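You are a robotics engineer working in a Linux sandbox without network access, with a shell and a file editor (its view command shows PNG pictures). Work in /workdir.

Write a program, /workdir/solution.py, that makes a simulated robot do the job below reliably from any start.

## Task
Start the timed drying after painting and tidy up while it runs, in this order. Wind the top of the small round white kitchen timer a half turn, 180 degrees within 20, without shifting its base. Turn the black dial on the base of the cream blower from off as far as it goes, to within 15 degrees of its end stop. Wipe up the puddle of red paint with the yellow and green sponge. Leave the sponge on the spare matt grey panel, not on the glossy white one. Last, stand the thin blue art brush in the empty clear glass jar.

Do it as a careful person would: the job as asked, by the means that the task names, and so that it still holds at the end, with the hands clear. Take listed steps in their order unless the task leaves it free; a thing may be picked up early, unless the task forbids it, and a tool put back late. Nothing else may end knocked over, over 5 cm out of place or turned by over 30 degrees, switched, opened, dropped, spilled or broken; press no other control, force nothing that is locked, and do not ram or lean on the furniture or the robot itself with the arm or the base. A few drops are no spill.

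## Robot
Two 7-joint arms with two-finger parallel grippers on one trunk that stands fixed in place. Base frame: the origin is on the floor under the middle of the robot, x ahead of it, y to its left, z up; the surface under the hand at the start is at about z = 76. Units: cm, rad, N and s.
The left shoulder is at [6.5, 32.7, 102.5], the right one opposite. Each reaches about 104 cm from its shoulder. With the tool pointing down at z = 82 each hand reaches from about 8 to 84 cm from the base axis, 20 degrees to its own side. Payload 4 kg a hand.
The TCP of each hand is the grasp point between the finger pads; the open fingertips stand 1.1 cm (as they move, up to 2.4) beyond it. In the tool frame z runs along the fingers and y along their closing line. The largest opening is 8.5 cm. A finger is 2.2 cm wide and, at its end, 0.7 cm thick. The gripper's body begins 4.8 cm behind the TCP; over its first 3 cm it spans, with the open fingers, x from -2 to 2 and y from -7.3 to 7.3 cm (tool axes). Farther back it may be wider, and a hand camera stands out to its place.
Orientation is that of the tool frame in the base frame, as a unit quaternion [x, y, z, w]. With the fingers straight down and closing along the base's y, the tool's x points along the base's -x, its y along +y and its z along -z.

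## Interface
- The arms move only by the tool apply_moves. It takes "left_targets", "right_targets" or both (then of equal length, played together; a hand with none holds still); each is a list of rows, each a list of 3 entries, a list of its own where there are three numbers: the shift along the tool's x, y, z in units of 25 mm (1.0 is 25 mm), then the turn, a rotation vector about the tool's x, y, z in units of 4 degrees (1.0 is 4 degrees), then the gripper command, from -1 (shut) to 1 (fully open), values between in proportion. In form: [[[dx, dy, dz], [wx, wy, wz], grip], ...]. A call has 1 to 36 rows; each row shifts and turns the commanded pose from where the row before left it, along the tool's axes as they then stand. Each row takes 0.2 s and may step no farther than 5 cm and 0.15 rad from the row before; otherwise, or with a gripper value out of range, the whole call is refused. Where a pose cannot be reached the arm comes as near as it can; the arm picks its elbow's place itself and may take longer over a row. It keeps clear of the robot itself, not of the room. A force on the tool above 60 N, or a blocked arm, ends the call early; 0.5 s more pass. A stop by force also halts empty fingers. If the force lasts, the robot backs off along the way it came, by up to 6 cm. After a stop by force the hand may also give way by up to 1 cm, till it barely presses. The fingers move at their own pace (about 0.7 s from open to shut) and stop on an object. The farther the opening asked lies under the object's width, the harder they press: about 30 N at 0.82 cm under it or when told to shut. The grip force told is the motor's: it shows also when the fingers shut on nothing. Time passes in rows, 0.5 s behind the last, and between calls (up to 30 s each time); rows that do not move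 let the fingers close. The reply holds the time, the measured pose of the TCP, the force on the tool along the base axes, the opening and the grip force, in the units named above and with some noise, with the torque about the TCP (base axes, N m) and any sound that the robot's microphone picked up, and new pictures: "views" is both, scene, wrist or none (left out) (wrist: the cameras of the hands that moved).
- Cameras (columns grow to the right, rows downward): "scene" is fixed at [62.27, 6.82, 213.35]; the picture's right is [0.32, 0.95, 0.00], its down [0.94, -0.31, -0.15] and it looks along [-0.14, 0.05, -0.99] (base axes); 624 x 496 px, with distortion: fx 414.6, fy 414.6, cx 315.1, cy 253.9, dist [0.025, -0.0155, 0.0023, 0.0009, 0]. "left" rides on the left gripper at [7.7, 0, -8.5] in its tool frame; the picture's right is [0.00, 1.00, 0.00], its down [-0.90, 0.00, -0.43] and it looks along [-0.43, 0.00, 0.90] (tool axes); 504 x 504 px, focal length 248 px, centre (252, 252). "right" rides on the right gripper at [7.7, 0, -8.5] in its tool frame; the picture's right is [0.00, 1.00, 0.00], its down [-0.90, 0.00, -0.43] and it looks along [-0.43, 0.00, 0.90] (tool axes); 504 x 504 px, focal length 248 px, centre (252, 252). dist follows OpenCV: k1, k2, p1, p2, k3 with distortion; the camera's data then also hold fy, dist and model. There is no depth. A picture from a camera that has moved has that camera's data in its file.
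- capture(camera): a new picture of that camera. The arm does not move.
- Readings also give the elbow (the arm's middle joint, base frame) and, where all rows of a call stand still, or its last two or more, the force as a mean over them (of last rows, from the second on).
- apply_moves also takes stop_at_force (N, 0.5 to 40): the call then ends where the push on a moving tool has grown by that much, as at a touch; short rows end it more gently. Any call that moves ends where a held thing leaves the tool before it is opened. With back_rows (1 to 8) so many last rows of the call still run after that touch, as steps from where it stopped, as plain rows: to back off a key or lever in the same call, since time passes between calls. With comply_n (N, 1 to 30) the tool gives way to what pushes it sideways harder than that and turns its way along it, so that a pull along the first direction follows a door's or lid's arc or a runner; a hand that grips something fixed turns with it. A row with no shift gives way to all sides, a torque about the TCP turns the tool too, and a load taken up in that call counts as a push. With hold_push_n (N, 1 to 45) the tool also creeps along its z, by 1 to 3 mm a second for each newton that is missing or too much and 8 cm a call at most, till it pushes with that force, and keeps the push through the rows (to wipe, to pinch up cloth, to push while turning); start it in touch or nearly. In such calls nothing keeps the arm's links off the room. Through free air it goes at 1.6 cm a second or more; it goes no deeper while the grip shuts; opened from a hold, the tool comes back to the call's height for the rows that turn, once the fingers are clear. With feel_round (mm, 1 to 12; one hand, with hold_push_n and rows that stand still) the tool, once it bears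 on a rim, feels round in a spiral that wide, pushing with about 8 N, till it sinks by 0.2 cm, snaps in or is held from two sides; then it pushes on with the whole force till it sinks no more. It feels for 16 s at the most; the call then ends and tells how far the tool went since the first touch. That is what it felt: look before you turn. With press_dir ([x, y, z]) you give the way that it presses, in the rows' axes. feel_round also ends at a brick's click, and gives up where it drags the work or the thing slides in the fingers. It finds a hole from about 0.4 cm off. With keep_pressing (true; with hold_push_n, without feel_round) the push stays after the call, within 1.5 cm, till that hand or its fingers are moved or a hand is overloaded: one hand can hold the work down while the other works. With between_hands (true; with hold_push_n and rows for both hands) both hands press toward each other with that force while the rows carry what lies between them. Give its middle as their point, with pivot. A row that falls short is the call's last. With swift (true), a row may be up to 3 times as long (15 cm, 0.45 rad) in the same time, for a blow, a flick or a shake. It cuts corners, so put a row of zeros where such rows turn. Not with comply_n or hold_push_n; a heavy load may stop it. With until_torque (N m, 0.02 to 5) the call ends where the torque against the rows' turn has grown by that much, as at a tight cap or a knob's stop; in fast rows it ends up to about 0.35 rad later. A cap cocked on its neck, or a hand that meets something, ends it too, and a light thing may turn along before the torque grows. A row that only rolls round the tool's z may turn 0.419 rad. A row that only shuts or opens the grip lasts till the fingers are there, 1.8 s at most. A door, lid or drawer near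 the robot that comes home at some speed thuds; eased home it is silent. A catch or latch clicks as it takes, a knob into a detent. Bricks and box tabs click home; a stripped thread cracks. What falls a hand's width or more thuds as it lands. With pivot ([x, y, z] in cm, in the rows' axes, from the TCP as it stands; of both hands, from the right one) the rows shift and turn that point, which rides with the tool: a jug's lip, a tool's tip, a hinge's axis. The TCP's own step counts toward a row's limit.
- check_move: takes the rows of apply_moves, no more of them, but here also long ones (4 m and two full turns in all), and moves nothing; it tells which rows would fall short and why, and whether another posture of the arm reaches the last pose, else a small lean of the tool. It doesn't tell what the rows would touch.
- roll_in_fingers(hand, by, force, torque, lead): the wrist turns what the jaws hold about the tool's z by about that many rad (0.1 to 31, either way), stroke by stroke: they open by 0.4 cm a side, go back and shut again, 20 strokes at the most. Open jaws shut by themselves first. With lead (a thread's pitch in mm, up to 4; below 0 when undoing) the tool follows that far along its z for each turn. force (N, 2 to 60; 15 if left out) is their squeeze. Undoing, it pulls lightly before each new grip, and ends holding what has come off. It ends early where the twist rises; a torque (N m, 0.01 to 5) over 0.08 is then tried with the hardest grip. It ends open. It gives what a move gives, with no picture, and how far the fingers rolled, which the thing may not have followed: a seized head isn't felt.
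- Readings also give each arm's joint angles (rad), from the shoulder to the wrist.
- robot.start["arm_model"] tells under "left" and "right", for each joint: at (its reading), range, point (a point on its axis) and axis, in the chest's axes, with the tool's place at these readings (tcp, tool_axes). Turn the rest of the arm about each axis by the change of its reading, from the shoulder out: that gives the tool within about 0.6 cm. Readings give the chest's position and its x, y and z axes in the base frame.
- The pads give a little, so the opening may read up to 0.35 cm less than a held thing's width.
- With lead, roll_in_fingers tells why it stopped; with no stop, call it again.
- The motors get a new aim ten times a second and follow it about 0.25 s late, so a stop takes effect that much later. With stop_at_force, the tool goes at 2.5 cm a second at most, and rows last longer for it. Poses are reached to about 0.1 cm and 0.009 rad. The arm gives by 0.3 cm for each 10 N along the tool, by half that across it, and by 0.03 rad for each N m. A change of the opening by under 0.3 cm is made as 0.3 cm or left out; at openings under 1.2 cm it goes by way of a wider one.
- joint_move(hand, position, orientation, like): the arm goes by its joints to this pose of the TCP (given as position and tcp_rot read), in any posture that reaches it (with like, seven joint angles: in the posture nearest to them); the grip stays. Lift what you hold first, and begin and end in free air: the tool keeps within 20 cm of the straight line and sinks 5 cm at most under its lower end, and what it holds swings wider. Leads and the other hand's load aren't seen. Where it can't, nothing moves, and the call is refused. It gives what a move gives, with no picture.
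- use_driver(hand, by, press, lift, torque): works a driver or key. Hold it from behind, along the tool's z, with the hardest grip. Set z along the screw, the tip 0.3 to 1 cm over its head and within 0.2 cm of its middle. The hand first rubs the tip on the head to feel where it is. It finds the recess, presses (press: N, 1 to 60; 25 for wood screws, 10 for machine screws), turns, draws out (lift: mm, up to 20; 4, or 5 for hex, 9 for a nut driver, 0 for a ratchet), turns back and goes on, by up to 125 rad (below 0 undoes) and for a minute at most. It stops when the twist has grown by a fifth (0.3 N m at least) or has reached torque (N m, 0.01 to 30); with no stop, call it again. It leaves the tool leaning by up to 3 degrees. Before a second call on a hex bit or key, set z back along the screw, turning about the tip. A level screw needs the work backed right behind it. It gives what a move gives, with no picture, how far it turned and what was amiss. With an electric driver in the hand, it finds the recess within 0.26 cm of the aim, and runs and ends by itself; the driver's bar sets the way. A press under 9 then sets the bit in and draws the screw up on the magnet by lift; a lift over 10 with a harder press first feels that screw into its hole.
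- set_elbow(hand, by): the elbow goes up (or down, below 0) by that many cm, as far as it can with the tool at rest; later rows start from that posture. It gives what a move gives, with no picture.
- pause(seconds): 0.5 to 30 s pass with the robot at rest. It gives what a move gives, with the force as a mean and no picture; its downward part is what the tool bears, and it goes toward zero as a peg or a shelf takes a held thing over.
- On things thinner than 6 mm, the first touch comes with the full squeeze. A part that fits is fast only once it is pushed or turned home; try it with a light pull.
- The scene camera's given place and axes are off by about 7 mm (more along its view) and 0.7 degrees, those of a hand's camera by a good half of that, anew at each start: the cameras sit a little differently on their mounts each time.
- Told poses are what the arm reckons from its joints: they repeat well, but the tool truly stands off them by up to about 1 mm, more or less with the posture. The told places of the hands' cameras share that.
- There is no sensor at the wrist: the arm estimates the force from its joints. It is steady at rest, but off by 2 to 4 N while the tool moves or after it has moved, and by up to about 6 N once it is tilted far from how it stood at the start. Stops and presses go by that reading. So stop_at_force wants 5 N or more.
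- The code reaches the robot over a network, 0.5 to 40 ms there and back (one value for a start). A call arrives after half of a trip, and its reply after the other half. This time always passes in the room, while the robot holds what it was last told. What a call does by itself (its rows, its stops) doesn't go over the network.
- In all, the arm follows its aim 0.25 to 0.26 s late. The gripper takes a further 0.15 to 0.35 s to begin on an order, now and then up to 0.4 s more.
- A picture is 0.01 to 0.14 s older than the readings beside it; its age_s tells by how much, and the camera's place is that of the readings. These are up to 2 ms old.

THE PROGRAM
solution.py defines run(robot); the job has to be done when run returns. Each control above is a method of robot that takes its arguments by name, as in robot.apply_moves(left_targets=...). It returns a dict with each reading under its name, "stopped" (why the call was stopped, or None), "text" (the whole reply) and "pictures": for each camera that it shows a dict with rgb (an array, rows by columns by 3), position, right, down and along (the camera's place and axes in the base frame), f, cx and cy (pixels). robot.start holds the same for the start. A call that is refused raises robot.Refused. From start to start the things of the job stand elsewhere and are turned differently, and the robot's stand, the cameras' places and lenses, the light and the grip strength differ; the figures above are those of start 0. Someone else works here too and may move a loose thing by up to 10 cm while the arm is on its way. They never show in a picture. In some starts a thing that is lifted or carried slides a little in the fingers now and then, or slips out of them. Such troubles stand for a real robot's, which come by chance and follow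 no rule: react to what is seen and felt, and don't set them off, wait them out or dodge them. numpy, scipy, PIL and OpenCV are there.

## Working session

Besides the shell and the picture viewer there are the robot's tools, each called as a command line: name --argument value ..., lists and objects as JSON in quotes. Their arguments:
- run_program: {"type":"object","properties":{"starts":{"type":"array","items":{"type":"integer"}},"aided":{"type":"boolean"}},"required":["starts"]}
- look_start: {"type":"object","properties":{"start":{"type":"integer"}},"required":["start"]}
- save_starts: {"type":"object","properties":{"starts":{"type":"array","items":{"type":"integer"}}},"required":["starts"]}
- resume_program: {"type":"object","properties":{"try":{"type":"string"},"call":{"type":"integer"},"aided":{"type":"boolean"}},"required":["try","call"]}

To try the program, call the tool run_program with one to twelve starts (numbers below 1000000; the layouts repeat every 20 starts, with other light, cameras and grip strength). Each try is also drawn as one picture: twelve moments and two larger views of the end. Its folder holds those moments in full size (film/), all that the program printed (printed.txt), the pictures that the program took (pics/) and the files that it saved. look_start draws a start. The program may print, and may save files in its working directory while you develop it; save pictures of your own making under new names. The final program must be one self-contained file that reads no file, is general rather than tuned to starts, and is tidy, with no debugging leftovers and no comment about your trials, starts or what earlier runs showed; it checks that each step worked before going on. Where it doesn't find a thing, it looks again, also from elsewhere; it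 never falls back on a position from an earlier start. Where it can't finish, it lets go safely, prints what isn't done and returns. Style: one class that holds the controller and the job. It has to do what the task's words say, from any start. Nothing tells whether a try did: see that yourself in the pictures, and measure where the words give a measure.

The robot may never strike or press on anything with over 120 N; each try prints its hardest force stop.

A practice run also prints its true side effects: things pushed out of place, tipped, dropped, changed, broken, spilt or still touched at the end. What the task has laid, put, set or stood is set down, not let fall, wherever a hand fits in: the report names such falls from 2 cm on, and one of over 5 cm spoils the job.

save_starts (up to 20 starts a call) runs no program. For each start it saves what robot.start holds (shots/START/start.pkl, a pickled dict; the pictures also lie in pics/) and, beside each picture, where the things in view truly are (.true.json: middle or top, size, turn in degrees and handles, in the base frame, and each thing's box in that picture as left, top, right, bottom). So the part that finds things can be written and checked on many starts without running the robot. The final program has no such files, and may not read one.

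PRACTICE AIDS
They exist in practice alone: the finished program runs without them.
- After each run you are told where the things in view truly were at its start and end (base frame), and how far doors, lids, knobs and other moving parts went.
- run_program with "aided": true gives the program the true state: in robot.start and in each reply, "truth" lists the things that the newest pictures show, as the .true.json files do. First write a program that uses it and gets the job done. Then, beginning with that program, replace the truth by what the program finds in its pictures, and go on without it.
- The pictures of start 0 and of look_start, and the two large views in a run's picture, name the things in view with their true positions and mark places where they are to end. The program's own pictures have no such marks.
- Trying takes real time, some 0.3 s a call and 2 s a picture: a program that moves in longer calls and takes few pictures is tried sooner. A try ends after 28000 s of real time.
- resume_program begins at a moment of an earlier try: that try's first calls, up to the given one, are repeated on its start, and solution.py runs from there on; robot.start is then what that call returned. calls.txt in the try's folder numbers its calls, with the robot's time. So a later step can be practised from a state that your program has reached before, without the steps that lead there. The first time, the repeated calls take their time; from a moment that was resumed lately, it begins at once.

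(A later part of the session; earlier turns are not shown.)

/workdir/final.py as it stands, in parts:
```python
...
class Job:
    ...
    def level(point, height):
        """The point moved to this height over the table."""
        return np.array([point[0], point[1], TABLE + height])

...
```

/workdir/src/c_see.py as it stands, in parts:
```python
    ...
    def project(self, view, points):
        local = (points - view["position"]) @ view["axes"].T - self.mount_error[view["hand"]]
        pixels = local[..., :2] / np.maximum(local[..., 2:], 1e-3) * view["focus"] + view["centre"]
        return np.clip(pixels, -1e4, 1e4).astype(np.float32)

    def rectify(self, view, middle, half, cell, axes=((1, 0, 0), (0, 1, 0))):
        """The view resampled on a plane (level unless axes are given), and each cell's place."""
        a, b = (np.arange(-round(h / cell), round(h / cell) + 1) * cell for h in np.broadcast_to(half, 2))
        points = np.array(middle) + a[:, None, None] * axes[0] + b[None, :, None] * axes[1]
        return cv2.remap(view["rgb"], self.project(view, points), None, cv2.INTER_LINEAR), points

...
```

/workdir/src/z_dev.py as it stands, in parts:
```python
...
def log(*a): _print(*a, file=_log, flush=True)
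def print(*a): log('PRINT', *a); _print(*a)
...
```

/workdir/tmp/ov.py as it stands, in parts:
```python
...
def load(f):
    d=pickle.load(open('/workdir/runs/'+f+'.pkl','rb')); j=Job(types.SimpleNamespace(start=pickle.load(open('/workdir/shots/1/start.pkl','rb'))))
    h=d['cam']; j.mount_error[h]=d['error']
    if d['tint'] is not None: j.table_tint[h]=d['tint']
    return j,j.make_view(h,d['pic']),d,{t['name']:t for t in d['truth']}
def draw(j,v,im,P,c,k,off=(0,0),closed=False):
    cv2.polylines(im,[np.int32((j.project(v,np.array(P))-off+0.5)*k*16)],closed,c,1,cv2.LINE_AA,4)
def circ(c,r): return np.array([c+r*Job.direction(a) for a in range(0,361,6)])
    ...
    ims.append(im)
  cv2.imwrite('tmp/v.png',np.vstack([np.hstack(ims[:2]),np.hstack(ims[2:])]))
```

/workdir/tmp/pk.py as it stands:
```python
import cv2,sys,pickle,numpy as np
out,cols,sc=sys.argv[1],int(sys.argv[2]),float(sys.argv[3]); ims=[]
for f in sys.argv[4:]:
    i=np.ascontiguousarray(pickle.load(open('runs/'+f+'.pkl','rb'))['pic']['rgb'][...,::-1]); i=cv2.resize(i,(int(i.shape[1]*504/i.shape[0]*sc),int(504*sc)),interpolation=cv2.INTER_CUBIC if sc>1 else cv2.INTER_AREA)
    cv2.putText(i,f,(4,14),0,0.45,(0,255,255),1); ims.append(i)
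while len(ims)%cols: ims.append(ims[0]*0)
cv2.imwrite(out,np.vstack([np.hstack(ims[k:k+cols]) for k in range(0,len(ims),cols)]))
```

```bash
cd /workdir && cat > tmp/L <<'E'
#!/bin/sh
# L run from to
sed 's/  */ /g; s/np.float64//g; s/ Tz=[-0-9.]*//; s/{.dial.: [^}]*}//; s/stopped in row/STOP row/; s/the force on the tool changed.*/force/' runs/$1/log.txt | sed -n "/$2/,/${3:-ZZZ}/p" | cut -c1-${W:-150}
E
chmod +x tmp/L; grep -h -E "^END|CAL" runs/010_start*/log.txt | cut -c1-80 | awk '{printf "%s | ", $0; if ($2=="stand_brush"|| $3=="False") print ""}'; echo; tmp/L 010_start3 'STEP wind' | head -30; tmp/L 010_start4 'STEP turn_dial' | head -30;  tmp/L 010_start2 'STEP put_sp' | head -40
```

```text
  CAL right [0.21 0.02 0.45] 0.31011796 |   CAL left [-0.37 -0.28 -0.36] 0.30428618 | END survey True 39.9 cpu 8.8 wound 0.0 dialled 0.0 | END wind_timer True 89.4 cpu 0.4 wound 195.0 dialled 0.0 | END turn_dial True 143.0 cpu 2.8 wound 195.0 dialled 108.0 | END wipe_puddle False 434.2 cpu 6.1 wound 195.0 dialled 108.0 | 
  CAL right [ 0.36 -0.03  0.8 ] 0.26005232 |   CAL left [-0.01 -0.07 -0.74] 0.2801285 | END survey True 41.3 cpu 9.0 wound 0.0 dialled 0.0 | END wind_timer True 92.3 cpu 0.2 wound 195.0 dialled 0.0 | END turn_dial True 143.3 cpu 2.3 wound 195.0 dialled 112.0 | END wipe_puddle True 174.1 cpu 0.5 wound 195.0 dialled 112.0 | END put_sponge_away True 186.8 cpu 0.3 wound 195.0 dialled 112.0 | END stand_brush True 222.9 cpu 1.0 wound 195.0 dialled 112.0 | 
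  CAL right [0.22 0.21 0.31] 0.32040876 |   CAL left [ 0.29 -0.12 -0.25] 0.30544797 | END survey True 40.5 cpu 10.0 wound 0.0 dialled 0.0 | END wind_timer True 93.6 cpu 0.2 wound 195.0 dialled 0.0 | END turn_dial True 192.3 cpu 7.9 wound 195.0 dialled 108.0 | END wipe_puddle True 223.3 cpu 0.5 wound 195.0 dialled 108.0 | END put_sponge_away False 364.2 cpu 0.9 wound 195.0 dialled 108.0 | 
  CAL right [ 0.34 -0.21  0.88] 0.26780137 |   CAL left [-0.77  0.24 -0.29] 0.33413365 | END survey True 40.7 cpu 10.0 wound 0.0 dialled 0.0 | END wind_timer False 80.3 cpu 0.2 wound 0.0 dialled 0.0 | 
  CAL right [-0.22  0.09 -0.6 ] 0.31769302 |   CAL left [0.23 0.04 0.36] 0.29407346 | END survey True 40.8 cpu 9.8 wound 0.0 dialled 0.0 | END wind_timer True 91.5 cpu 0.2 wound 195.0 dialled 0.0 | END turn_dial False 317.1 cpu 19.0 wound 195.0 dialled 0.0 | 
  CAL right [ 0.25 -0.14 -1.18] 0.3095002 |   CAL left [ 0.13 -0.32  0.25] 0.2926426 | END survey True 41.0 cpu 9.7 wound 0.0 dialled 0.0 | END wind_timer True 91.5 cpu 0.5 wound 195.0 dialled 0.0 | END turn_dial True 157.1 cpu 3.7 wound 195.0 dialled 108.0 | END wipe_puddle True 189.4 cpu 0.4 wound 195.0 dialled 108.0 | END put_sponge_away True 202.0 cpu 0.2 wound 195.0 dialled 108.0 | END stand_brush True 343.1 cpu 3.6 wound 195.0 dialled 108.0 | 

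STEP wind_timer 40.7
 t=53.8 r n=14 p=[70.49 -6.77 95.38] h=53.9 t=-0.0 F=[-0.8, -0.4, 1.2] w=8.52 g=0.1 
 SWING right (array([71.21, -5.96, 99. ]), (55.37228663895751), 0)
PRINT wind_timer: it found no way there; nothing moved
 t=54.8 l n=2 p=[ 42. 36.01 111.85] h=-0.1 t=0.2 F=[0.6, -0.5, 0.3] w=8.52 g=0.0 
 t=55.7 l n=2 p=[ 42. 36. 111.97] h=-0.1 t=-0.2 F=[-1.0, 0.5, -0.4] w=8.52 g=0.0 
 t=56.6 r n=2 p=[70.44 -6.88 95.33] h=53.9 t=-0.1 F=[-0.3, -0.8, 1.3] w=8.52 g=0.0 
 t=60.3 r n=13 p=[ 42.07 -36.08 112.04] h=0.1 t=-0.1 F=[0.7, -0.8, 0.3] w=8.52 g=0.0 
 t=63.7 r n=14 p=[70.48 -6.64 95.54] h=54.2 t=0.3 F=[-0.7, -0.5, 0.7] w=8.52 g=0.2 
 SWING right (array([71.21, -5.96, 99. ]), (55.37228663895751), 0)
PRINT wind_timer: it found no way there; nothing moved
 t=64.7 l n=2 p=[ 41.97 36.01 112.02] h=0.5 t=0.1 F=[-0.2, -0.2, -0.4] w=8.52 g=0.0 
 t=65.6 l n=2 p=[ 41.98 36. 112.03] h=-0.1 t=-0.1 F=[0.1, 0.8, 0.0] w=8.52 g=0.0 
 t=66.5 r n=2 p=[70.48 -6.69 95.54] h=54.2 t=0.3 F=[-0.7, -0.6, 0.8] w=8.52 g=0.0 
 t=70.2 r n=13 p=[ 41.86 -35.91 111.92] h=-0.1 t=-0.2 F=[-1.5, -0.9, 0.3] w=8.52 g=0.0 
 t=73.8 r n=14 p=[70.56 -6.78 95.63] h=53.9 t=0.4 F=[-0.9, -0.9, 0.1] w=8.52 g=0.1 
 SWING right (array([71.21, -5.96, 99. ]), (55.37228663895751), 0)
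PRINT wind_timer: it found no way there; nothing moved
 t=74.7 l n=2 p=[ 42. 36. 112.01] h=-0.1 t=-0.1 F=[0.2, 0.2, 1.8] w=8.52 g=0.1 
 t=75.7 l n=2 p=[ 42. 36. 112.02] h=-0.1 t=-0.1 F=[0.2, 0.1, 1.8] w=8.52 g=0.1 
 t=76.6 r n=2 p=[70.55 -6.78 95.62] h=54.3 t=0.4 F=[-0.5, -1.0, 0.1] w=8.52 g=0.1 
 t=80.3 r n=13 p=[ 42.02 -35.99 112.1 ] h=-0.3 t=-0.2 F=[-0.7, -1.8, 0.9] w=8.52 g=0.1 
END wind_timer False 80.3 cpu 0.2 wound 0.0 dialled 0.0
PRINT Not done: wind the timer; turn the blower's dial; wipe up the paint; leave the sponge on the grey panel; stand the brush in the jar
STEP turn_dial 91.5
 t=96.0 r n=12 p=[ 42.06 -36.06 112.11] h=0.1 t=0.2 F=[-0.2, 0.1, -0.9] w=8.48 g=0.0 
 t=101.4 l n=17 p=[80.5 1.39 89.48] h=-3.0 t=55.9 F=[-0.8, 2.3, 0.5] w=8.52 g=0.1 
 t=102.7 l n=1 p=[80.5 1.36 89.46] h=-3.0 t=55.9 F=[-1.1, 1.7, 1.2] w=4.4 g=0.1 
 LOOK v13 left  {'base': -76.0}
 SPOT dial v13 [91.9 0.78] s=0.82 h=12 err [ 0.1 -0.12]
 t=104.3 l n=5 p=[88.22 1. 84.85] h=-3.0 t=55.9 F=[-0.3, 0.8, -1.7] w=4.4 g=0.0 
 LOOK v14 left  {'base': -76.0}
 SPOT dial v14 [91.82 0.77] s=0.87 h=12 err [ 0.02 -0.13]
 t=105.1 l n=1 p=[88.1 0.92 85. ] h=-3.0 t=55.9 F=[-1.0, 1.9, -2.1] w=4.4 g=0.0 
 t=107.8 l n=11 p=[91.75 0.76 82.34] h=-3.0 t=55.9 F=[-2.4, 2.0, -0.8] w=4.4 g=0.0 {'stop_at_force': 6} 
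 LOOK v15 left  {'base': -76.0}
 SPOT dial v15 None 
 t=109.8 l n=7 p=[81.01 1.36 89.68] h=-3.0 t=55.9 F=[-0.7, -0.4, -2.9] w=4.4 g=0.1 
 t=111.8 l n=7 p=[ 80.99 1.33 103.66] h=-3.0 t=55.9 F=[-1.5, 0.3, -1.5] w=4.4 g=0.0 
 LOOK v16 left  {'base': -76.0}
 SPOT dial v16 [92. 0.79] s=0.83 h=12 err [ 0.2 -0.11]
 t=114.7 l n=5 p=[81.29 1.25 89.6 ] h=-3.0 t=55.9 F=[-1.1, -0.5, -0.6] w=4.4 g=0.1 
 t=115.4 l n=1 p=[81.32 1.28 89.63] h=-3.0 t=55.9 F=[-0.1, 0.1, -1.3] w=4.4 g=0.1 
 LOOK v17 left  {'base': -76.0}
 SPOT dial v17 [91.91 0.8 ] s=0.82 h=12 err [ 0.11 -0.1 ]
 t=117.0 l n=5 p=[88.22 0.96 84.97] h=-3.0 t=55.9 F=[-2.8, -0.1, -0.2] w=4.4 g=0.0 
 LOOK v18 left  {'base': -76.0}
 SPOT dial v18 [91.85 0.76] s=0.88 h=12 err [ 0.05 -0.14]
 t=117.8 l n=1 p=[88.11 0.92 84.96] h=-3.1 t=55.9 F=[-1.7, 0.4, -1.1] w=4.4 g=0.1 
 t=120.5 l n=11 p=[91.86 0.81 82.38] h=-2.4 t=56.0 F=[-3.2, 0.0, -1.5] w=4.4 g=0.1 {'stop_at_force': 6} 
 LOOK v19 left  {'base': -76.0}
 SPOT dial v19 None 
 t=122.6 l n=7 p=[80.97 1.36 89.6 ] h=-2.9 t=56.5 F=[-2.4, 2.0, -1.6] w=4.4 g=0.0 
 t=124.6 l n=7 p=[ 81.06 1.39 103.61] h=-2.8 t=55.9 F=[-1.4, 0.6, 0.0] w=4.4 g=0.0 
STEP put_sponge_away 223.3
 t=226.2 r n=12 p=[ 25.95 -27.7 82.75] h=1.6 t=-0.3 F=[-1.0, -0.4, 1.4] w=3.96 g=6.0 
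 SWING right (array([ 24.75, -33.52, 86.7 ]), (6.5503158452884236e-15), 0)
PRINT put_sponge_away: it found no way there; nothing moved
 t=227.2 l n=2 p=[ 42.04 36.05 111.96] h=-0.2 t=-0.2 F=[-2.0, -0.1, 1.9] w=8.52 g=0.1 
 t=228.1 l n=2 p=[ 42.04 36.04 111.96] h=0.3 t=-0.2 F=[-0.7, -0.5, 1.4] w=8.52 g=0.0 
 t=230.6 r n=10 p=[ 25.94 -27.8 103.57] h=1.7 t=0.1 F=[-1.2, -0.9, -0.9] w=3.96 g=6.5 
 t=234.5 r n=17 p=[32.83 -8.69 83.24] h=-75.0 t=-0.0 F=[0.6, -0.3, 0.4] w=3.96 g=5.7 
 t=236.8 r n=10 p=[32.94 -8.66 79.99] h=-75.0 t=0.1 F=[0.2, 1.6, 3.3] w=3.99 g=6.8 {'stop_at_force': 6} STOP row 9 (right hand): force
 t=238.2 r n=1 p=[32.93 -8.66 79.95] h=-75.0 t=0.2 F=[0.3, 2.0, 2.1] w=8.49 g=0.0 
 t=239.8 r n=6 p=[32.89 -8.68 91.98] h=-74.9 t=-0.2 F=[-0.3, -1.7, 0.0] w=8.49 g=0.0 
 t=243.1 r n=13 p=[ 41.89 -36. 112.05] h=-0.1 t=0.1 F=[0.9, -0.5, 0.5] w=8.49 g=0.0 
 t=246.2 r n=13 p=[32.91 -8.75 92.15] h=-74.9 t=-0.2 F=[-0.8, 0.3, 1.4] w=8.49 g=0.1 
 t=246.9 r n=1 p=[32.92 -8.76 92.17] h=-74.9 t=-0.2 F=[-0.9, 0.4, 1.1] w=8.49 g=0.1 
 LOOK v43 right  
 SPOT sponge v43 [32.78 -8.77] s=0.93 h=105 err [-0.22 -0.27]
 t=248.5 r n=5 p=[32.82 -8.73 83.64] h=-75.5 t=0.3 F=[0.2, -1.1, 1.4] w=8.49 g=0.0 
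 LOOK v44 right  
 SPOT sponge v44 [32.77 -8.73] s=0.92 h=105 err [-0.23 -0.23]
 t=249.4 r n=1 p=[32.79 -8.74 83.74] h=-74.9 t=-0.2 F=[1.4, -1.6, 1.1] w=8.49 g=0.0 
 t=252.1 r n=11 p=[32.79 -8.74 79.25] h=-74.9 t=-0.1 F=[1.6, -0.1, 2.2] w=8.49 g=0.0 {'stop_at_force': 6} 
 LOOK v45 right  
 SPOT sponge v45 [32.83 -8.88] s=0.85 h=105 err [-0.17 -0.38]
 t=253.1 r n=2 p=[32.8 -8.86 79.13] h=-74.9 t=0.3 F=[1.5, 0.2, 0.8] w=8.49 g=0.0 
 t=254.6 r n=1 p=[32.88 -8.88 79.37] h=-74.8 t=0.2 F=[-0.6, 0.0, 6.2] w=3.99 g=9.2 
 t=255.7 r n=3 p=[32.83 -8.9 82.71] h=-74.8 t=0.2 F=[-1.6, 0.5, -1.5] w=3.99 g=6.2 
 LOOK v46 right  
 t=259.6 r n=13 p=[ 26.17 -29.33 82.73] h=-13.1 t=-0.6 F=[-2.1, -0.8, -0.7] w=3.99 g=6.0 
 SWING right (array([ 24.75, -33.52, 86.7 ]), (6.5503158452884236e-15), 0)
 t=266.7 r n=2 p=[ 24.76 -33.55 86.29] h=-0.1 t=0.2 F=[-0.7, 1.2, 1.5] w=3.99 g=6.7 
PRINT put_sponge_away: the right arm can't reach its goal
 t=267.6 l n=2 p=[ 42.04 36.04 111.96] h=0.3 t=-0.2 F=[-0.5, 0.2, 0.0] w=8.52 g=0.0 
 t=268.6 l n=2 p=[ 41.99 35.98 111.98] h=-0.2 t=0.3 F=[-1.4, 0.8, -1.0] w=8.52 g=0.1 
 t=270.7 r n=8 p=[ 24.78 -33.43 103.6 ] h=-0.1 t=-0.1 F=[-0.2, 1.3, 0.0] w=3.99 g=5.9 
 t=274.6 r n=17 p=[32.87 -9.01 83.13] h=-74.9 t=0.3 F=[0.9, -0.7, 0.4] w=3.99 g=6.1 
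 t=277.0 r n=9 p=[32.93 -8.79 79.64] h=-74.9 t=-0.3 F=[0.4, -0.7, 4.3] w=4.05 g=7.4 {'stop_at_force': 6} STOP row 9 (right hand): force
 t=278.5 r n=1 p=[32.95 -8.81 79.53] h=-75.0 t=-0.2 F=[0.2, -0.5, 2.2] w=8.52 g=0.0 
 t=280.2 r n=6 p=[32.89 -8.84 91.56] h=-74.9 t=-0.3 F=[-1.3, 0.3, -0.7] w=8.52 g=0.1 
 t=283.4 r n=13 p=[ 42.05 -36.02 111.92] h=0.2 t=0.2 F=[-1.4, -0.3, 1.7] w=8.52 g=0.1 
 t=286.5 r n=13 p=[32.87 -8.82 92.26] h=-75.2 t=-0.1 F=[0.2, -0.7, 2.8] w=8.52 g=0.1 
```

```bash
cd /workdir && grep -E "SPOT" runs/010_start0/log.txt | head -24 | cut -c1-90; tmp/L 010_start5 'STEP stand' | grep -v LOOK | sed -n 10,62p; python tmp/pk.py tmp/m.png 3 1.0 010_start0/v04 010_start0/v01 010_start4/v15 010_start2/v15 010_start1/v22 010_start5/v33; ls runs/010_start1 runs/010_start5 | grep pkl | tr '\n' ' '
```

```text
  SPOT timer v02 [76.24  6.29] s=0.81 h=0 err [-0.36 -0.01]
  SPOT timer v03 [76.21  6.09] s=0.73 h=0 err [-0.39 -0.21]
  SPOT timer v06 [76.58  6.22] s=0.87 h=0 err [-0.02 -0.08]
  SPOT timer v07 [76.51  6.39] s=0.86 h=0 err [-0.09  0.09]
  SPOT dial v02 [91.62  6.17] s=0.80 h=12 err [-0.18  0.27]
  SPOT dial v03 [91.45  5.99] s=0.80 h=14 err [-0.35  0.09]
  SPOT dial v06 [92.01  5.61] s=0.81 h=12 err [ 0.21 -0.29]
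  SPOT dial v07 [91.68  5.82] s=0.73 h=2 err [-0.12 -0.08]
  SPOT puddle v01 [38.98  5.14] s=55.94 h=0 
  SPOT puddle v02 [39.29  5.01] s=47.76 h=0 
  SPOT puddle v04 [38.68  4.9 ] s=51.94 h=0 
  SPOT puddle v05 [39.13  4.91] s=56.68 h=0 
  SPOT puddle v06 [39.05  5.24] s=56.40 h=0 
  SPOT puddle v08 [38.93  4.85] s=54.84 h=0 
  SPOT sponge v01 [ 39.18 -13.39] s=0.93 h=4 err [0.08 0.11]
  SPOT sponge v02 [ 38.99 -13.58] s=0.92 h=4 err [-0.11 -0.08]
  SPOT sponge v04 [ 39.   -13.38] s=0.93 h=4 err [-0.1   0.12]
  SPOT sponge v05 [ 39.07 -13.66] s=0.90 h=3 err [-0.03 -0.16]
  SPOT jar v08 [37.3 40.2] s=0.57 h=0 err [ 0.4 -0. ]
  SPOT brush v08 [45.18 60.89] s=1.25 h=112 err [ 0.18 -0.11]
  SPOT timer v09 [76.83  6.35] s=0.95 h=0 err [0.23 0.05]
  SPOT timer v10 [76.85  6.44] s=0.95 h=0 err [0.25 0.14]
  SPOT timer v11 [76.81  6.46] s=0.92 h=0 err [0.21 0.16]
  SPOT timer v12 [76.9  6.4] s=0.94 h=0 err [0.2 0. ]
 t=212.8 l n=2 p=[43.81 62.87 78.46] h=76.9 t=-0.2 F=[0.1, 0.9, 2.2] w=3.56 g=0.0 
 t=214.1 l n=1 p=[43.81 62.87 78.46] h=76.9 t=-0.3 F=[-0.3, 1.0, 2.0] w=0.92 g=26.7 
 t=215.2 l n=3 p=[43.77 62.88 82.43] h=76.9 t=0.0 F=[1.1, 2.3, 1.0] w=0.92 g=26.7 
 t=223.2 l n=34 p=[ 29.8 19.86 103.22] h=-119.8 t=67.9 F=[-1.9, 4.7, 1.1] w=0.92 g=27.7 
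 t=226.4 r n=13 p=[ 46.95 7.3 103.94] h=-44.7 t=-20.0 F=[2.7, -0.5, 0.2] w=8.53 g=0.1 
 SPOT jar v37 None 
 WATCH (array([-14.61, -0. , 2.29]), array([ 1. , 0. , -0.02])) ('err', array([ 0.06, 0.02, -0.37]))
 t=229.6 r n=13 p=[ 41.81 -36.01 111.97] h=-0.2 t=-0.1 F=[1.6, -0.5, -0.2] w=8.53 g=0.1 
 t=230.6 l n=2 p=[ 29.8 19.85 103.1 ] h=-120.2 t=67.7 F=[-0.7, 4.8, 0.1] w=0.92 g=27.2 
 t=233.7 r n=13 p=[ 42.51 3.76 104.1 ] h=-59.9 t=-20.1 F=[2.1, -2.2, -0.4] w=8.53 g=0.1 
 SPOT jar v38 [31.15 22.35] s=0.31 h=0 err [ 0.05 -0.65]
 WATCH (array([-14.48, 0. , 2.39]), array([ 1. , 0. , -0.03])) ('err', array([ 0.04, 0.04, -0.26]))
 t=237.2 l n=6 p=[29.31 19.15 97.8 ] h=-120.2 t=66.8 F=[-2.1, 4.5, 0.5] w=0.92 g=27.0 {'stop_at_force': 8} 
 SPOT jar v39 None 
 WATCH (array([-14.44, -0. , 2.27]), array([ 1. , -0. , -0.01])) ('err', array([ 0.07, -0.03, -0.26]))
 t=238.6 l n=4 p=[ 29.29 19.19 103.68] h=-119.7 t=66.0 F=[-1.6, 5.9, -2.4] w=0.92 g=26.7 
 t=239.9 l n=2 p=[ 29.39 19.19 103.65] h=-120.2 t=66.8 F=[-3.0, 4.7, -0.7] w=0.92 g=26.4 
 t=241.1 r n=3 p=[ 46.66 6.74 103.97] h=-45.3 t=-20.0 F=[1.0, -1.5, -0.6] w=8.53 g=0.0 
 SPOT jar v40 None 
 WATCH (array([-17.95, 0. , 2.43]), array([ 1. , -0. , -0.02])) ('err', array([ 0.74, 1.06, -3.56]))
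 t=244.3 r n=13 p=[ 42.15 -35.99 111.93] h=0.3 t=-0.1 F=[1.1, -0.3, -0.4] w=8.53 g=0.1 
 t=245.3 l n=2 p=[ 29.29 19.19 103.77] h=-119.7 t=66.3 F=[-4.0, 3.6, -1.1] w=0.92 g=26.9 
 t=248.2 r n=12 p=[ 42.35 3.34 104.08] h=-60.1 t=-20.2 F=[2.2, 1.3, -1.6] w=8.53 g=0.1 
 SPOT jar v41 [31.3 22.35] s=0.31 h=0 err [ 0.2 -0.65]
 WATCH (array([-14.48, -0. , 2.25]), array([ 1. , 0. , -0.02])) ('err', array([ 0.09, 0.02, -0.33]))
 t=251.6 l n=6 p=[29.54 19.23 97.72] h=-120.2 t=66.8 F=[-2.6, 4.4, 1.9] w=0.92 g=26.4 {'stop_at_force': 8} 
 SPOT jar v42 None 
 WATCH (array([-14.52, 0. , 2.26]), array([ 1. , 0. , -0.01])) ('err', array([ 0.02, -0.02, -0.31]))
 t=253.0 l n=4 p=[ 29.5 19.25 103.75] h=-120.2 t=67.0 F=[-2.9, 3.6, -1.5] w=0.92 g=26.7 
 t=254.3 l n=2 p=[ 29.52 19.26 103.72] h=-119.8 t=67.0 F=[-3.4, 3.5, -2.4] w=0.92 g=26.8 
 t=255.7 r n=3 p=[ 46.78 6.74 103.95] h=-45.0 t=-19.9 F=[1.0, -1.0, -0.3] w=8.53 g=0.1 
 SPOT jar v43 None 
 WATCH (array([-18.05, -0. , 2.37]), array([ 1. , 0. , -0.02])) ('err', array([ 0.65, 1.17, -3.59]))
 t=258.8 r n=13 p=[ 42.01 -35.97 112.16] h=0.0 t=-0.2 F=[1.2, -0.8, 0.3] w=8.53 g=0.2 
 t=259.8 l n=2 p=[ 29.52 19.23 103.7 ] h=-119.8 t=67.0 F=[-2.0, 4.8, 1.3] w=0.92 g=26.4 
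 t=262.7 r n=12 p=[ 42.36 3.38 104.04] h=-60.0 t=-20.0 F=[2.6, -1.3, 0.2] w=8.53 g=0.1 
 SPOT jar v44 [31.15 22.35] s=0.31 h=0 err [ 0.05 -0.65]
 WATCH (array([-14.59, -0. , 2.33]), array([ 1. , -0. , -0.03])) ('err', array([ 0.11, 0.08, -0.39]))
 t=266.1 l n=6 p=[29.3 19.12 97.8 ] h=-120.3 t=66.7 F=[-2.1, 4.0, 0.2] w=0.92 g=26.8 {'stop_at_force': 8} 
 SPOT jar v45 None 
 WATCH (array([-14.49, 0. , 2.39]), array([ 1. , -0. , -0.02])) ('err', array([ 0.07, -0.07, -0.32]))
 t=267.5 l n=4 p=[ 29.29 19.19 103.85] h=-119.9 t=66.3 F=[-2.6, 4.8, -0.5] w=0.92 g=26.6 
PRINT stand_brush: the brush doesn't go into the jar
 t=268.4 r n=2 p=[ 42.38 3.34 104.05] h=-60.0 t=-20.0 F=[3.0, -1.2, 0.3] w=8.53 g=0.1 
 t=271.4 r n=12 p=[ 41.94 -35.99 112.02] h=-0.1 t=0.0 F=[0.0, -0.3, 1.3] w=8.53 g=0.0 
 t=272.3 l n=2 p=[ 29.29 19.15 103.83] h=-119.9 t=66.3 F=[-3.0, 3.4, 1.0] w=0.92 g=26.3 
 t=279.6 l n=33 p=[43.96 62.66 82.23] h=76.8 t=-0.1 F=[1.2, 1.9, 1.0] w=0.92 g=26.8 
 t=281.9 l n=9 p=[43.77 62.88 78.52] h=76.8 t=-0.3 F=[0.8, 1.5, 1.2] w=0.92 g=26.7 {'stop_at_force': 6} 
 t=283.2 l n=1 p=[43.77 62.88 78.52] h=76.8 t=-0.3 F=[0.8, 1.5, 1.2] w=3.88 g=0.0 
 t=284.9 l n=6 p=[43.81 62.93 90.49] h=77.3 t=0.0 F=[1.2, 3.4, -0.7] w=3.88 g=0.0 
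 t=288.3 l n=14 p=[ 41.9 36. 111.96] h=0.0 t=0.2 F=[1.5, 3.1, -0.1] w=3.88 g=0.1 
 t=289.6 l n=1 p=[ 41.89 35.98 111.97] h=0.0 t=0.1 F=[1.6, 3.1, 0.0] w=8.53 g=0.1 
 t=290.5 l n=2 p=[ 42.01 35.98 111.98] h=0.0 t=-0.1 F=[-2.2, 3.8, 0.0] w=8.53 g=0.0 
v01.pkl v02.pkl v03.pkl v04.pkl v05.pkl v06.pkl v07.pkl v08.pkl v09.pkl v10.pkl v11.pkl v12.pkl v13.pkl v14.pkl v15.pkl v16.pkl v17.pkl v18.pkl v19.pkl v20.pkl v21.pkl v22.pkl v23.pkl v24.pkl v25.pkl v26.pkl v27.pkl v28.pkl v29.pkl v30.pkl v31.pkl v32.pkl v33.pkl v34.pkl v35.pkl v36.pkl v37.pkl v01.pkl v02.pkl v03.pkl v04.pkl v05.pkl v06.pkl v07.pkl v08.pkl v09.pkl v10.pkl v11.pkl v12.pkl v13.pkl v14.pkl v15.pkl v16.pkl v17.pkl v18.pkl v19.pkl v20.pkl v21.pkl v22.pkl v23.pkl v24.pkl v25.pkl v26.pkl v27.pkl v28.pkl v29.pkl v30.pkl v31.pkl v32.pkl v33.pkl v34.pkl v35.pkl v36.pkl v37.pkl v38.pkl v39.pkl v40.pkl v41.pkl v42.pkl v43.pkl v44.pkl v45.pkl v46.pkl v47.pkl v48.pkl v49.pkl v50.pkl v51.pkl v52.pkl v53.pkl v54.pkl v55.pkl v56.pkl 
```

View /workdir/tmp/m.png

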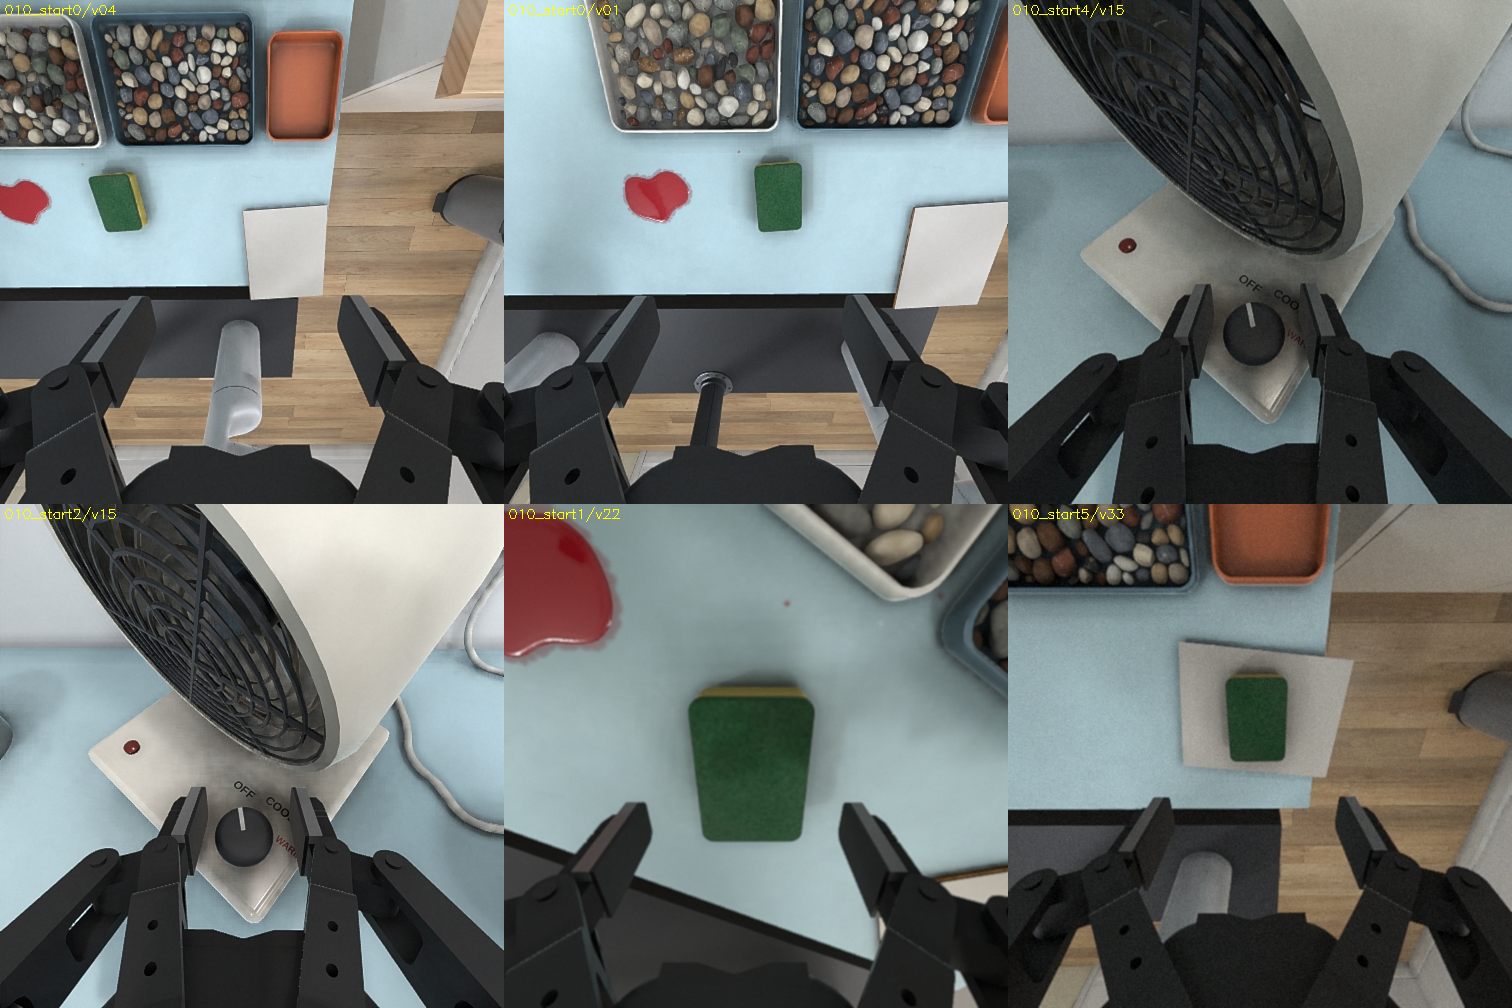

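```bash
cd /workdir && nproc && cat > tmp/ev.py <<'E'
"""ev.py name globs... : true score near the truth and best false score over the table, per saved picture"""
import sys,glob,os; sys.path.insert(0,'tmp')
from ov import *
from multiprocessing import Pool
cv2.setNumThreads(1)
TN={'timer':'dial','dial':'blower dial','panel':'bare panel','jar':'rinsing jar','brush':'art brush','sponge':'sponge'}
name=sys.argv[1]
def one(f):
    j,v,d,T=load(f); t=T.get(TN[name]); r=dict(f=f,z=d['pose'][0][2]-76)
    if t:
        c=np.array(t.get('centre') or t['top'])
        if name=='brush' and t.get('tilt',0)>10: return r
        s=getattr(j,'see_'+name)(v,c,2)
        px=j.project(v,c); r['px']=px; r['d']=np.linalg.norm(c-v['position'])
        r['true']=float(s['score']) if s else 0; r['err']=(s['place']-c)[:2] if s else None; r['c']=c
    if int(f[-2:])<=8 or 'all' in os.environ:
        s=getattr(j,'see_'+name)(v,(58,0),(40,80))
        if s: r['best']=(float(s['score']),s['place'])
    return r
if __name__=='__main__':
    fs=sorted(f[5:-4] for g in sys.argv[2:] for f in glob.glob('runs/'+g+'.pkl'))
    R=Pool(8).map(one,fs); pickle.dump(R,open('tmp/ev.pkl','wb'))
    for run in sorted({r['f'].split('/')[0] for r in R}):
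        rs=[r for r in R if r['f'].startswith(run+'/')]; cs=[r['c'] for r in rs if 'c' in r]
        o=' '.join('%s:%.2f%s'%(r['f'][-2:],r['true'],'' if r['err'] is None or np.hypot(*r['err'])<0.7 else '(e%.1f)'%np.hypot(*r['err'])) for r in rs if 'true' in r and r['true']>float(os.environ.get('MIN',0.1)))
        fal=[(r['best'][0],r['f'][-2:],r['best'][1]) for r in rs if 'best' in r and all(np.hypot(*(r['best'][1]-c)[:2])>4 for c in cs)]
        b=max(fal,key=lambda x:x[0],default=None)
        print(run,o,'| FALSE',b and '%.2f v%s %s'%(b[0],b[1],b[2][:2].round()))
E
for n in panel dial jar brush; do echo $n; python tmp/ev.py $n '010_start[1-5]/v[0-4]?' '010_start0/v[01]?'| cut -c1-420; done
```

```text
2
panel
010_start0 01:0.60(e0.9) 02:0.13(e2.1) 04:0.62(e1.0) 05:0.12(e4.1) | FALSE 0.58 v03 [99.  8.]
010_start1 01:0.72(e1.0) 02:0.29(e2.6) 04:0.73(e1.4) 05:0.39(e3.8) 06:0.11(e5.2) 09:0.18(e2.4) 20:0.15(e3.7) 21:0.42(e1.5) 22:0.16(e3.1) 24:0.12(e2.7) 27:0.47 28:0.47(e0.8) 29:0.59 36:0.39(e1.0) | FALSE 0.56 v08 [57. 40.]
010_start2 01:0.79(e0.8) 02:0.24(e1.0) 04:0.79(e0.8) 05:0.42(e3.3) 06:0.11(e4.9) 09:0.42(e1.8) 12:0.23(e4.0) 36:0.37(e3.0) 37:0.20(e2.9) 38:0.12(e4.7) 40:0.11(e4.7) 43:0.19(e2.9) 44:0.12(e4.7) 46:0.12(e4.8) 47:0.20(e2.9) 48:0.13(e4.6) | FALSE 0.57 v03 [99.  8.]
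010_start3 01:0.81(e0.9) 02:0.57(e1.3) 04:0.81(e1.0) 05:0.61 06:0.13(e3.1) | FALSE 0.56 v06 [99.  7.]
010_start4 01:0.84 02:0.26 04:0.89 05:0.21(e2.0) 09:0.41(e0.9) 12:0.24(e2.5) | FALSE 0.59 v03 [99.  2.]
010_start5 01:0.75(e2.1) 02:0.22(e4.2) 04:0.76(e1.0) 05:0.13(e3.1) 24:0.13(e3.6) 25:0.10(e2.6) 31:0.50 32:0.46(e1.1) 33:0.56(e0.7) | FALSE 0.58 v03 [99.  8.]
dial
010_start0 02:0.80(e0.7) 03:0.80 06:0.81 07:0.74 09:0.83 10:0.46 11:0.27(e0.8) 12:0.84 13:0.84 14:0.88 15:0.59 16:0.62 17:0.62 18:0.63 19:0.59 | FALSE 0.40 v08 [41. 11.]
010_start1 02:0.78(e1.4) 03:0.76(e1.5) 06:0.80 07:0.78 09:0.44 10:0.19(e3.1) 12:0.25(e1.3) 13:0.83 14:0.86 15:0.53 16:0.61 17:0.56 18:0.61 19:0.56 33:0.35 34:0.35(e0.7) 35:0.36 36:0.62(e1.9) 37:0.36 | FALSE 0.50 v08 [42. 12.]
010_start2 02:0.80 03:0.78 06:0.81 07:0.76 12:0.21(e3.3) 13:0.84 14:0.88 15:0.54 16:0.82 17:0.85 18:0.86 19:0.58 20:0.83 21:0.84 22:0.86 23:0.57 24:0.82 25:0.85 26:0.87 27:0.58 28:0.83 29:0.85 30:0.87 31:0.61 32:0.57 33:0.62 34:0.60 35:0.59 | FALSE 0.47 v08 [41. 11.]
010_start3 02:0.75(e1.4) 03:0.79(e1.4) 06:0.80(e0.8) 07:0.70(e0.8) | FALSE 0.40 v04 [ 55. -62.]
010_start4 02:0.80 03:0.80(e0.8) 06:0.77 07:0.74 12:0.17(e2.7) 13:0.82 14:0.87 15:0.49 16:0.83 17:0.82 18:0.88 19:0.51 20:0.84 21:0.82 22:0.87 23:0.53 24:0.83 25:0.82 26:0.86 27:0.50 28:0.83 29:0.81 30:0.88 31:0.51 32:0.83 33:0.83 34:0.87 35:0.52 36:0.82 37:0.81 38:0.88 39:0.49 40:0.83 41:0.82 42:0.88 43:0.50 44:0.83 45:0.82 46:0.86 47:0.51 48:0.84 49:0.82 | FALSE 0.41 v08 [42.  2.]
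010_start5 02:0.79 03:0.79 06:0.80 07:0.71(e0.9) 09:0.26(e1.0) 10:0.21(e3.3) 12:0.81 13:0.83 14:0.87 15:0.55 16:0.80 17:0.83 18:0.86 19:0.54 20:0.58 21:0.59 22:0.53 23:0.54 | FALSE 0.42 v08 [41. 11.]
jar
010_start0 05:0.27(e1.1) 06:0.10 08:0.53 | FALSE 0.34 v06 [93. 26.]
010_start1 05:0.42(e0.9) 06:0.10(e1.3) 08:0.36 30:0.34 33:0.43(e0.9) 34:0.38(e0.8) 35:0.28(e0.8) 36:0.28 37:0.34(e0.8) | FALSE 0.30 v06 [93. 31.]
010_start2 01:0.19 02:0.15 05:0.48 06:0.56 08:0.53 36:0.47 | FALSE 0.28 v07 [92. 28.]
010_start3 05:0.41(e1.2) 06:0.34 08:0.49 | FALSE 0.39 v06 [93. 26.]
010_start4 01:0.44(e1.2) 02:0.22(e1.1) 05:0.68 06:0.40 08:0.55 12:0.13(e0.8) | FALSE 0.31 v07 [ 85. -19.]
010_start5 01:0.14(e1.2) 05:0.44 08:0.59 24:0.54 37:0.21 38:0.30 39:0.29(e0.8) 40:0.21 41:0.32(e0.8) 42:0.28(e0.8) 43:0.21 44:0.30 45:0.30(e0.8) 46:0.55 | FALSE 0.30 v06 [92. 27.]
brush
010_start0 08:1.24 | FALSE 0.41 v06 [49. 51.]
010_start1 05:0.73 08:0.96 30:1.40 31:1.44 32:1.27 | FALSE None
010_start2 08:1.32 | FALSE None
010_start3 05:1.37(e1.2) 06:0.65(e5.4) 08:1.24(e0.8) | FALSE 0.65 v06 [28. 37.]
010_start4 05:1.44 08:1.30 | FALSE None
010_start5 08:1.11 34:1.40 35:1.44 36:1.43 46:1.08 47:1.39 48:1.45 49:1.43 | FALSE 0.30 v01 [49.  9.]
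```

```bash
cd /workdir && python - <<'E'
s=open('tmp/ov.py').read()
s=s.replace("h=d['cam']; j.mount_error[h]=d['error']\n","""h=d['cam']; j.mount_error[h]=d['error']
    import re
    for l in open('/workdir/runs/'+f.split('/')[0]+'/log.txt'):
        if l.startswith('  CAL '+h): j.mount_error[h]=np.array(l.split('[')[1].split(']')[0].split(),float)
""")
open('tmp/ov.py','w').write(s)
E
cat > tmp/t5.py <<'E'
import sys; sys.path.insert(0,'tmp')
from ov import *
for f in '0/v02 0/v07 0/v14 0/v15 1/v03 1/v14 1/v15 2/v06 2/v15 4/v07 4/v14 4/v15 5/v03 5/v15'.split():
    j,v,d,T=load('010_start'+f); c=np.array(T['blower dial']['centre'])
    p,pts=j.rectify(v,j.level(c,5.3),2.6,0.05); r=np.linalg.norm((pts-c)[...,:2],axis=2); g=p[...,1]
    print(f,'dial',np.percentile(g[r<1.1],[10,50,80]),'ring',np.percentile(g[(r>1.7)&(r<2.1)],[10,30,50,80]))
ims=[]
for f in '0/v05 0/v08 1/v05 1/v08 1/v33 1/v34 1/v35 1/v36 1/v37 2/v01 2/v05 2/v06 3/v06 4/v01 4/v02 4/v05 5/v05 5/v37 5/v38 5/v39 5/v46'.split():
    j,v,d,T=load('010_start'+f); c=np.array(T['rinsing jar']['centre']); px=j.project(v,c); dist=np.linalg.norm(c-v['position'])
    h=int(8.5/dist*248/max(.6,((c-v['position'])@v['axes'][2]/dist)))
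    im=cv2.getRectSubPix(np.ascontiguousarray(d['pic']['rgb'][...,::-1]),(2*h,2*h),tuple(map(float,px))); im=cv2.resize(im,(220,220),interpolation=cv2.INTER_CUBIC); cv2.putText(im,f,(2,12),0,.45,(0,255,255)); ims.append(im)
cv2.imwrite('tmp/v.png',np.vstack([np.hstack(ims[k:k+7]) for k in range(0,21,7)]))
E
python tmp/t5.py
```

```text
0/v02 dial [0.3  0.34 0.4 ] ring [0.52 0.61 0.7  0.8 ]
0/v07 dial [0.25 0.29 0.32] ring [0.43 0.54 0.59 0.67]
0/v14 dial [0.35 0.38 0.4 ] ring [0.69 0.82 0.91 1.02]
0/v15 dial [0.32 0.38 0.41] ring [0.33 0.46 0.63 0.87]
1/v03 dial [0.3  0.36 0.39] ring [0.47 0.68 0.75 0.84]
1/v14 dial [0.34 0.35 0.37] ring [0.66 0.76 0.82 0.91]
1/v15 dial [0.31 0.36 0.39] ring [0.36 0.47 0.6  0.81]
2/v06 dial [0.3  0.33 0.46] ring [0.4  0.56 0.66 0.83]
2/v15 dial [0.29 0.34 0.37] ring [0.41 0.51 0.61 0.76]
4/v07 dial [0.24 0.29 0.32] ring [0.36 0.55 0.62 0.7 ]
4/v14 dial [0.3  0.32 0.34] ring [0.63 0.73 0.77 0.83]
4/v15 dial [0.31 0.34 0.37] ring [0.39 0.45 0.61 0.77]
5/v03 dial [0.3  0.35 0.39] ring [0.44 0.66 0.7  0.81]
5/v15 dial [0.3  0.36 0.39] ring [0.39 0.48 0.59 0.85]
```

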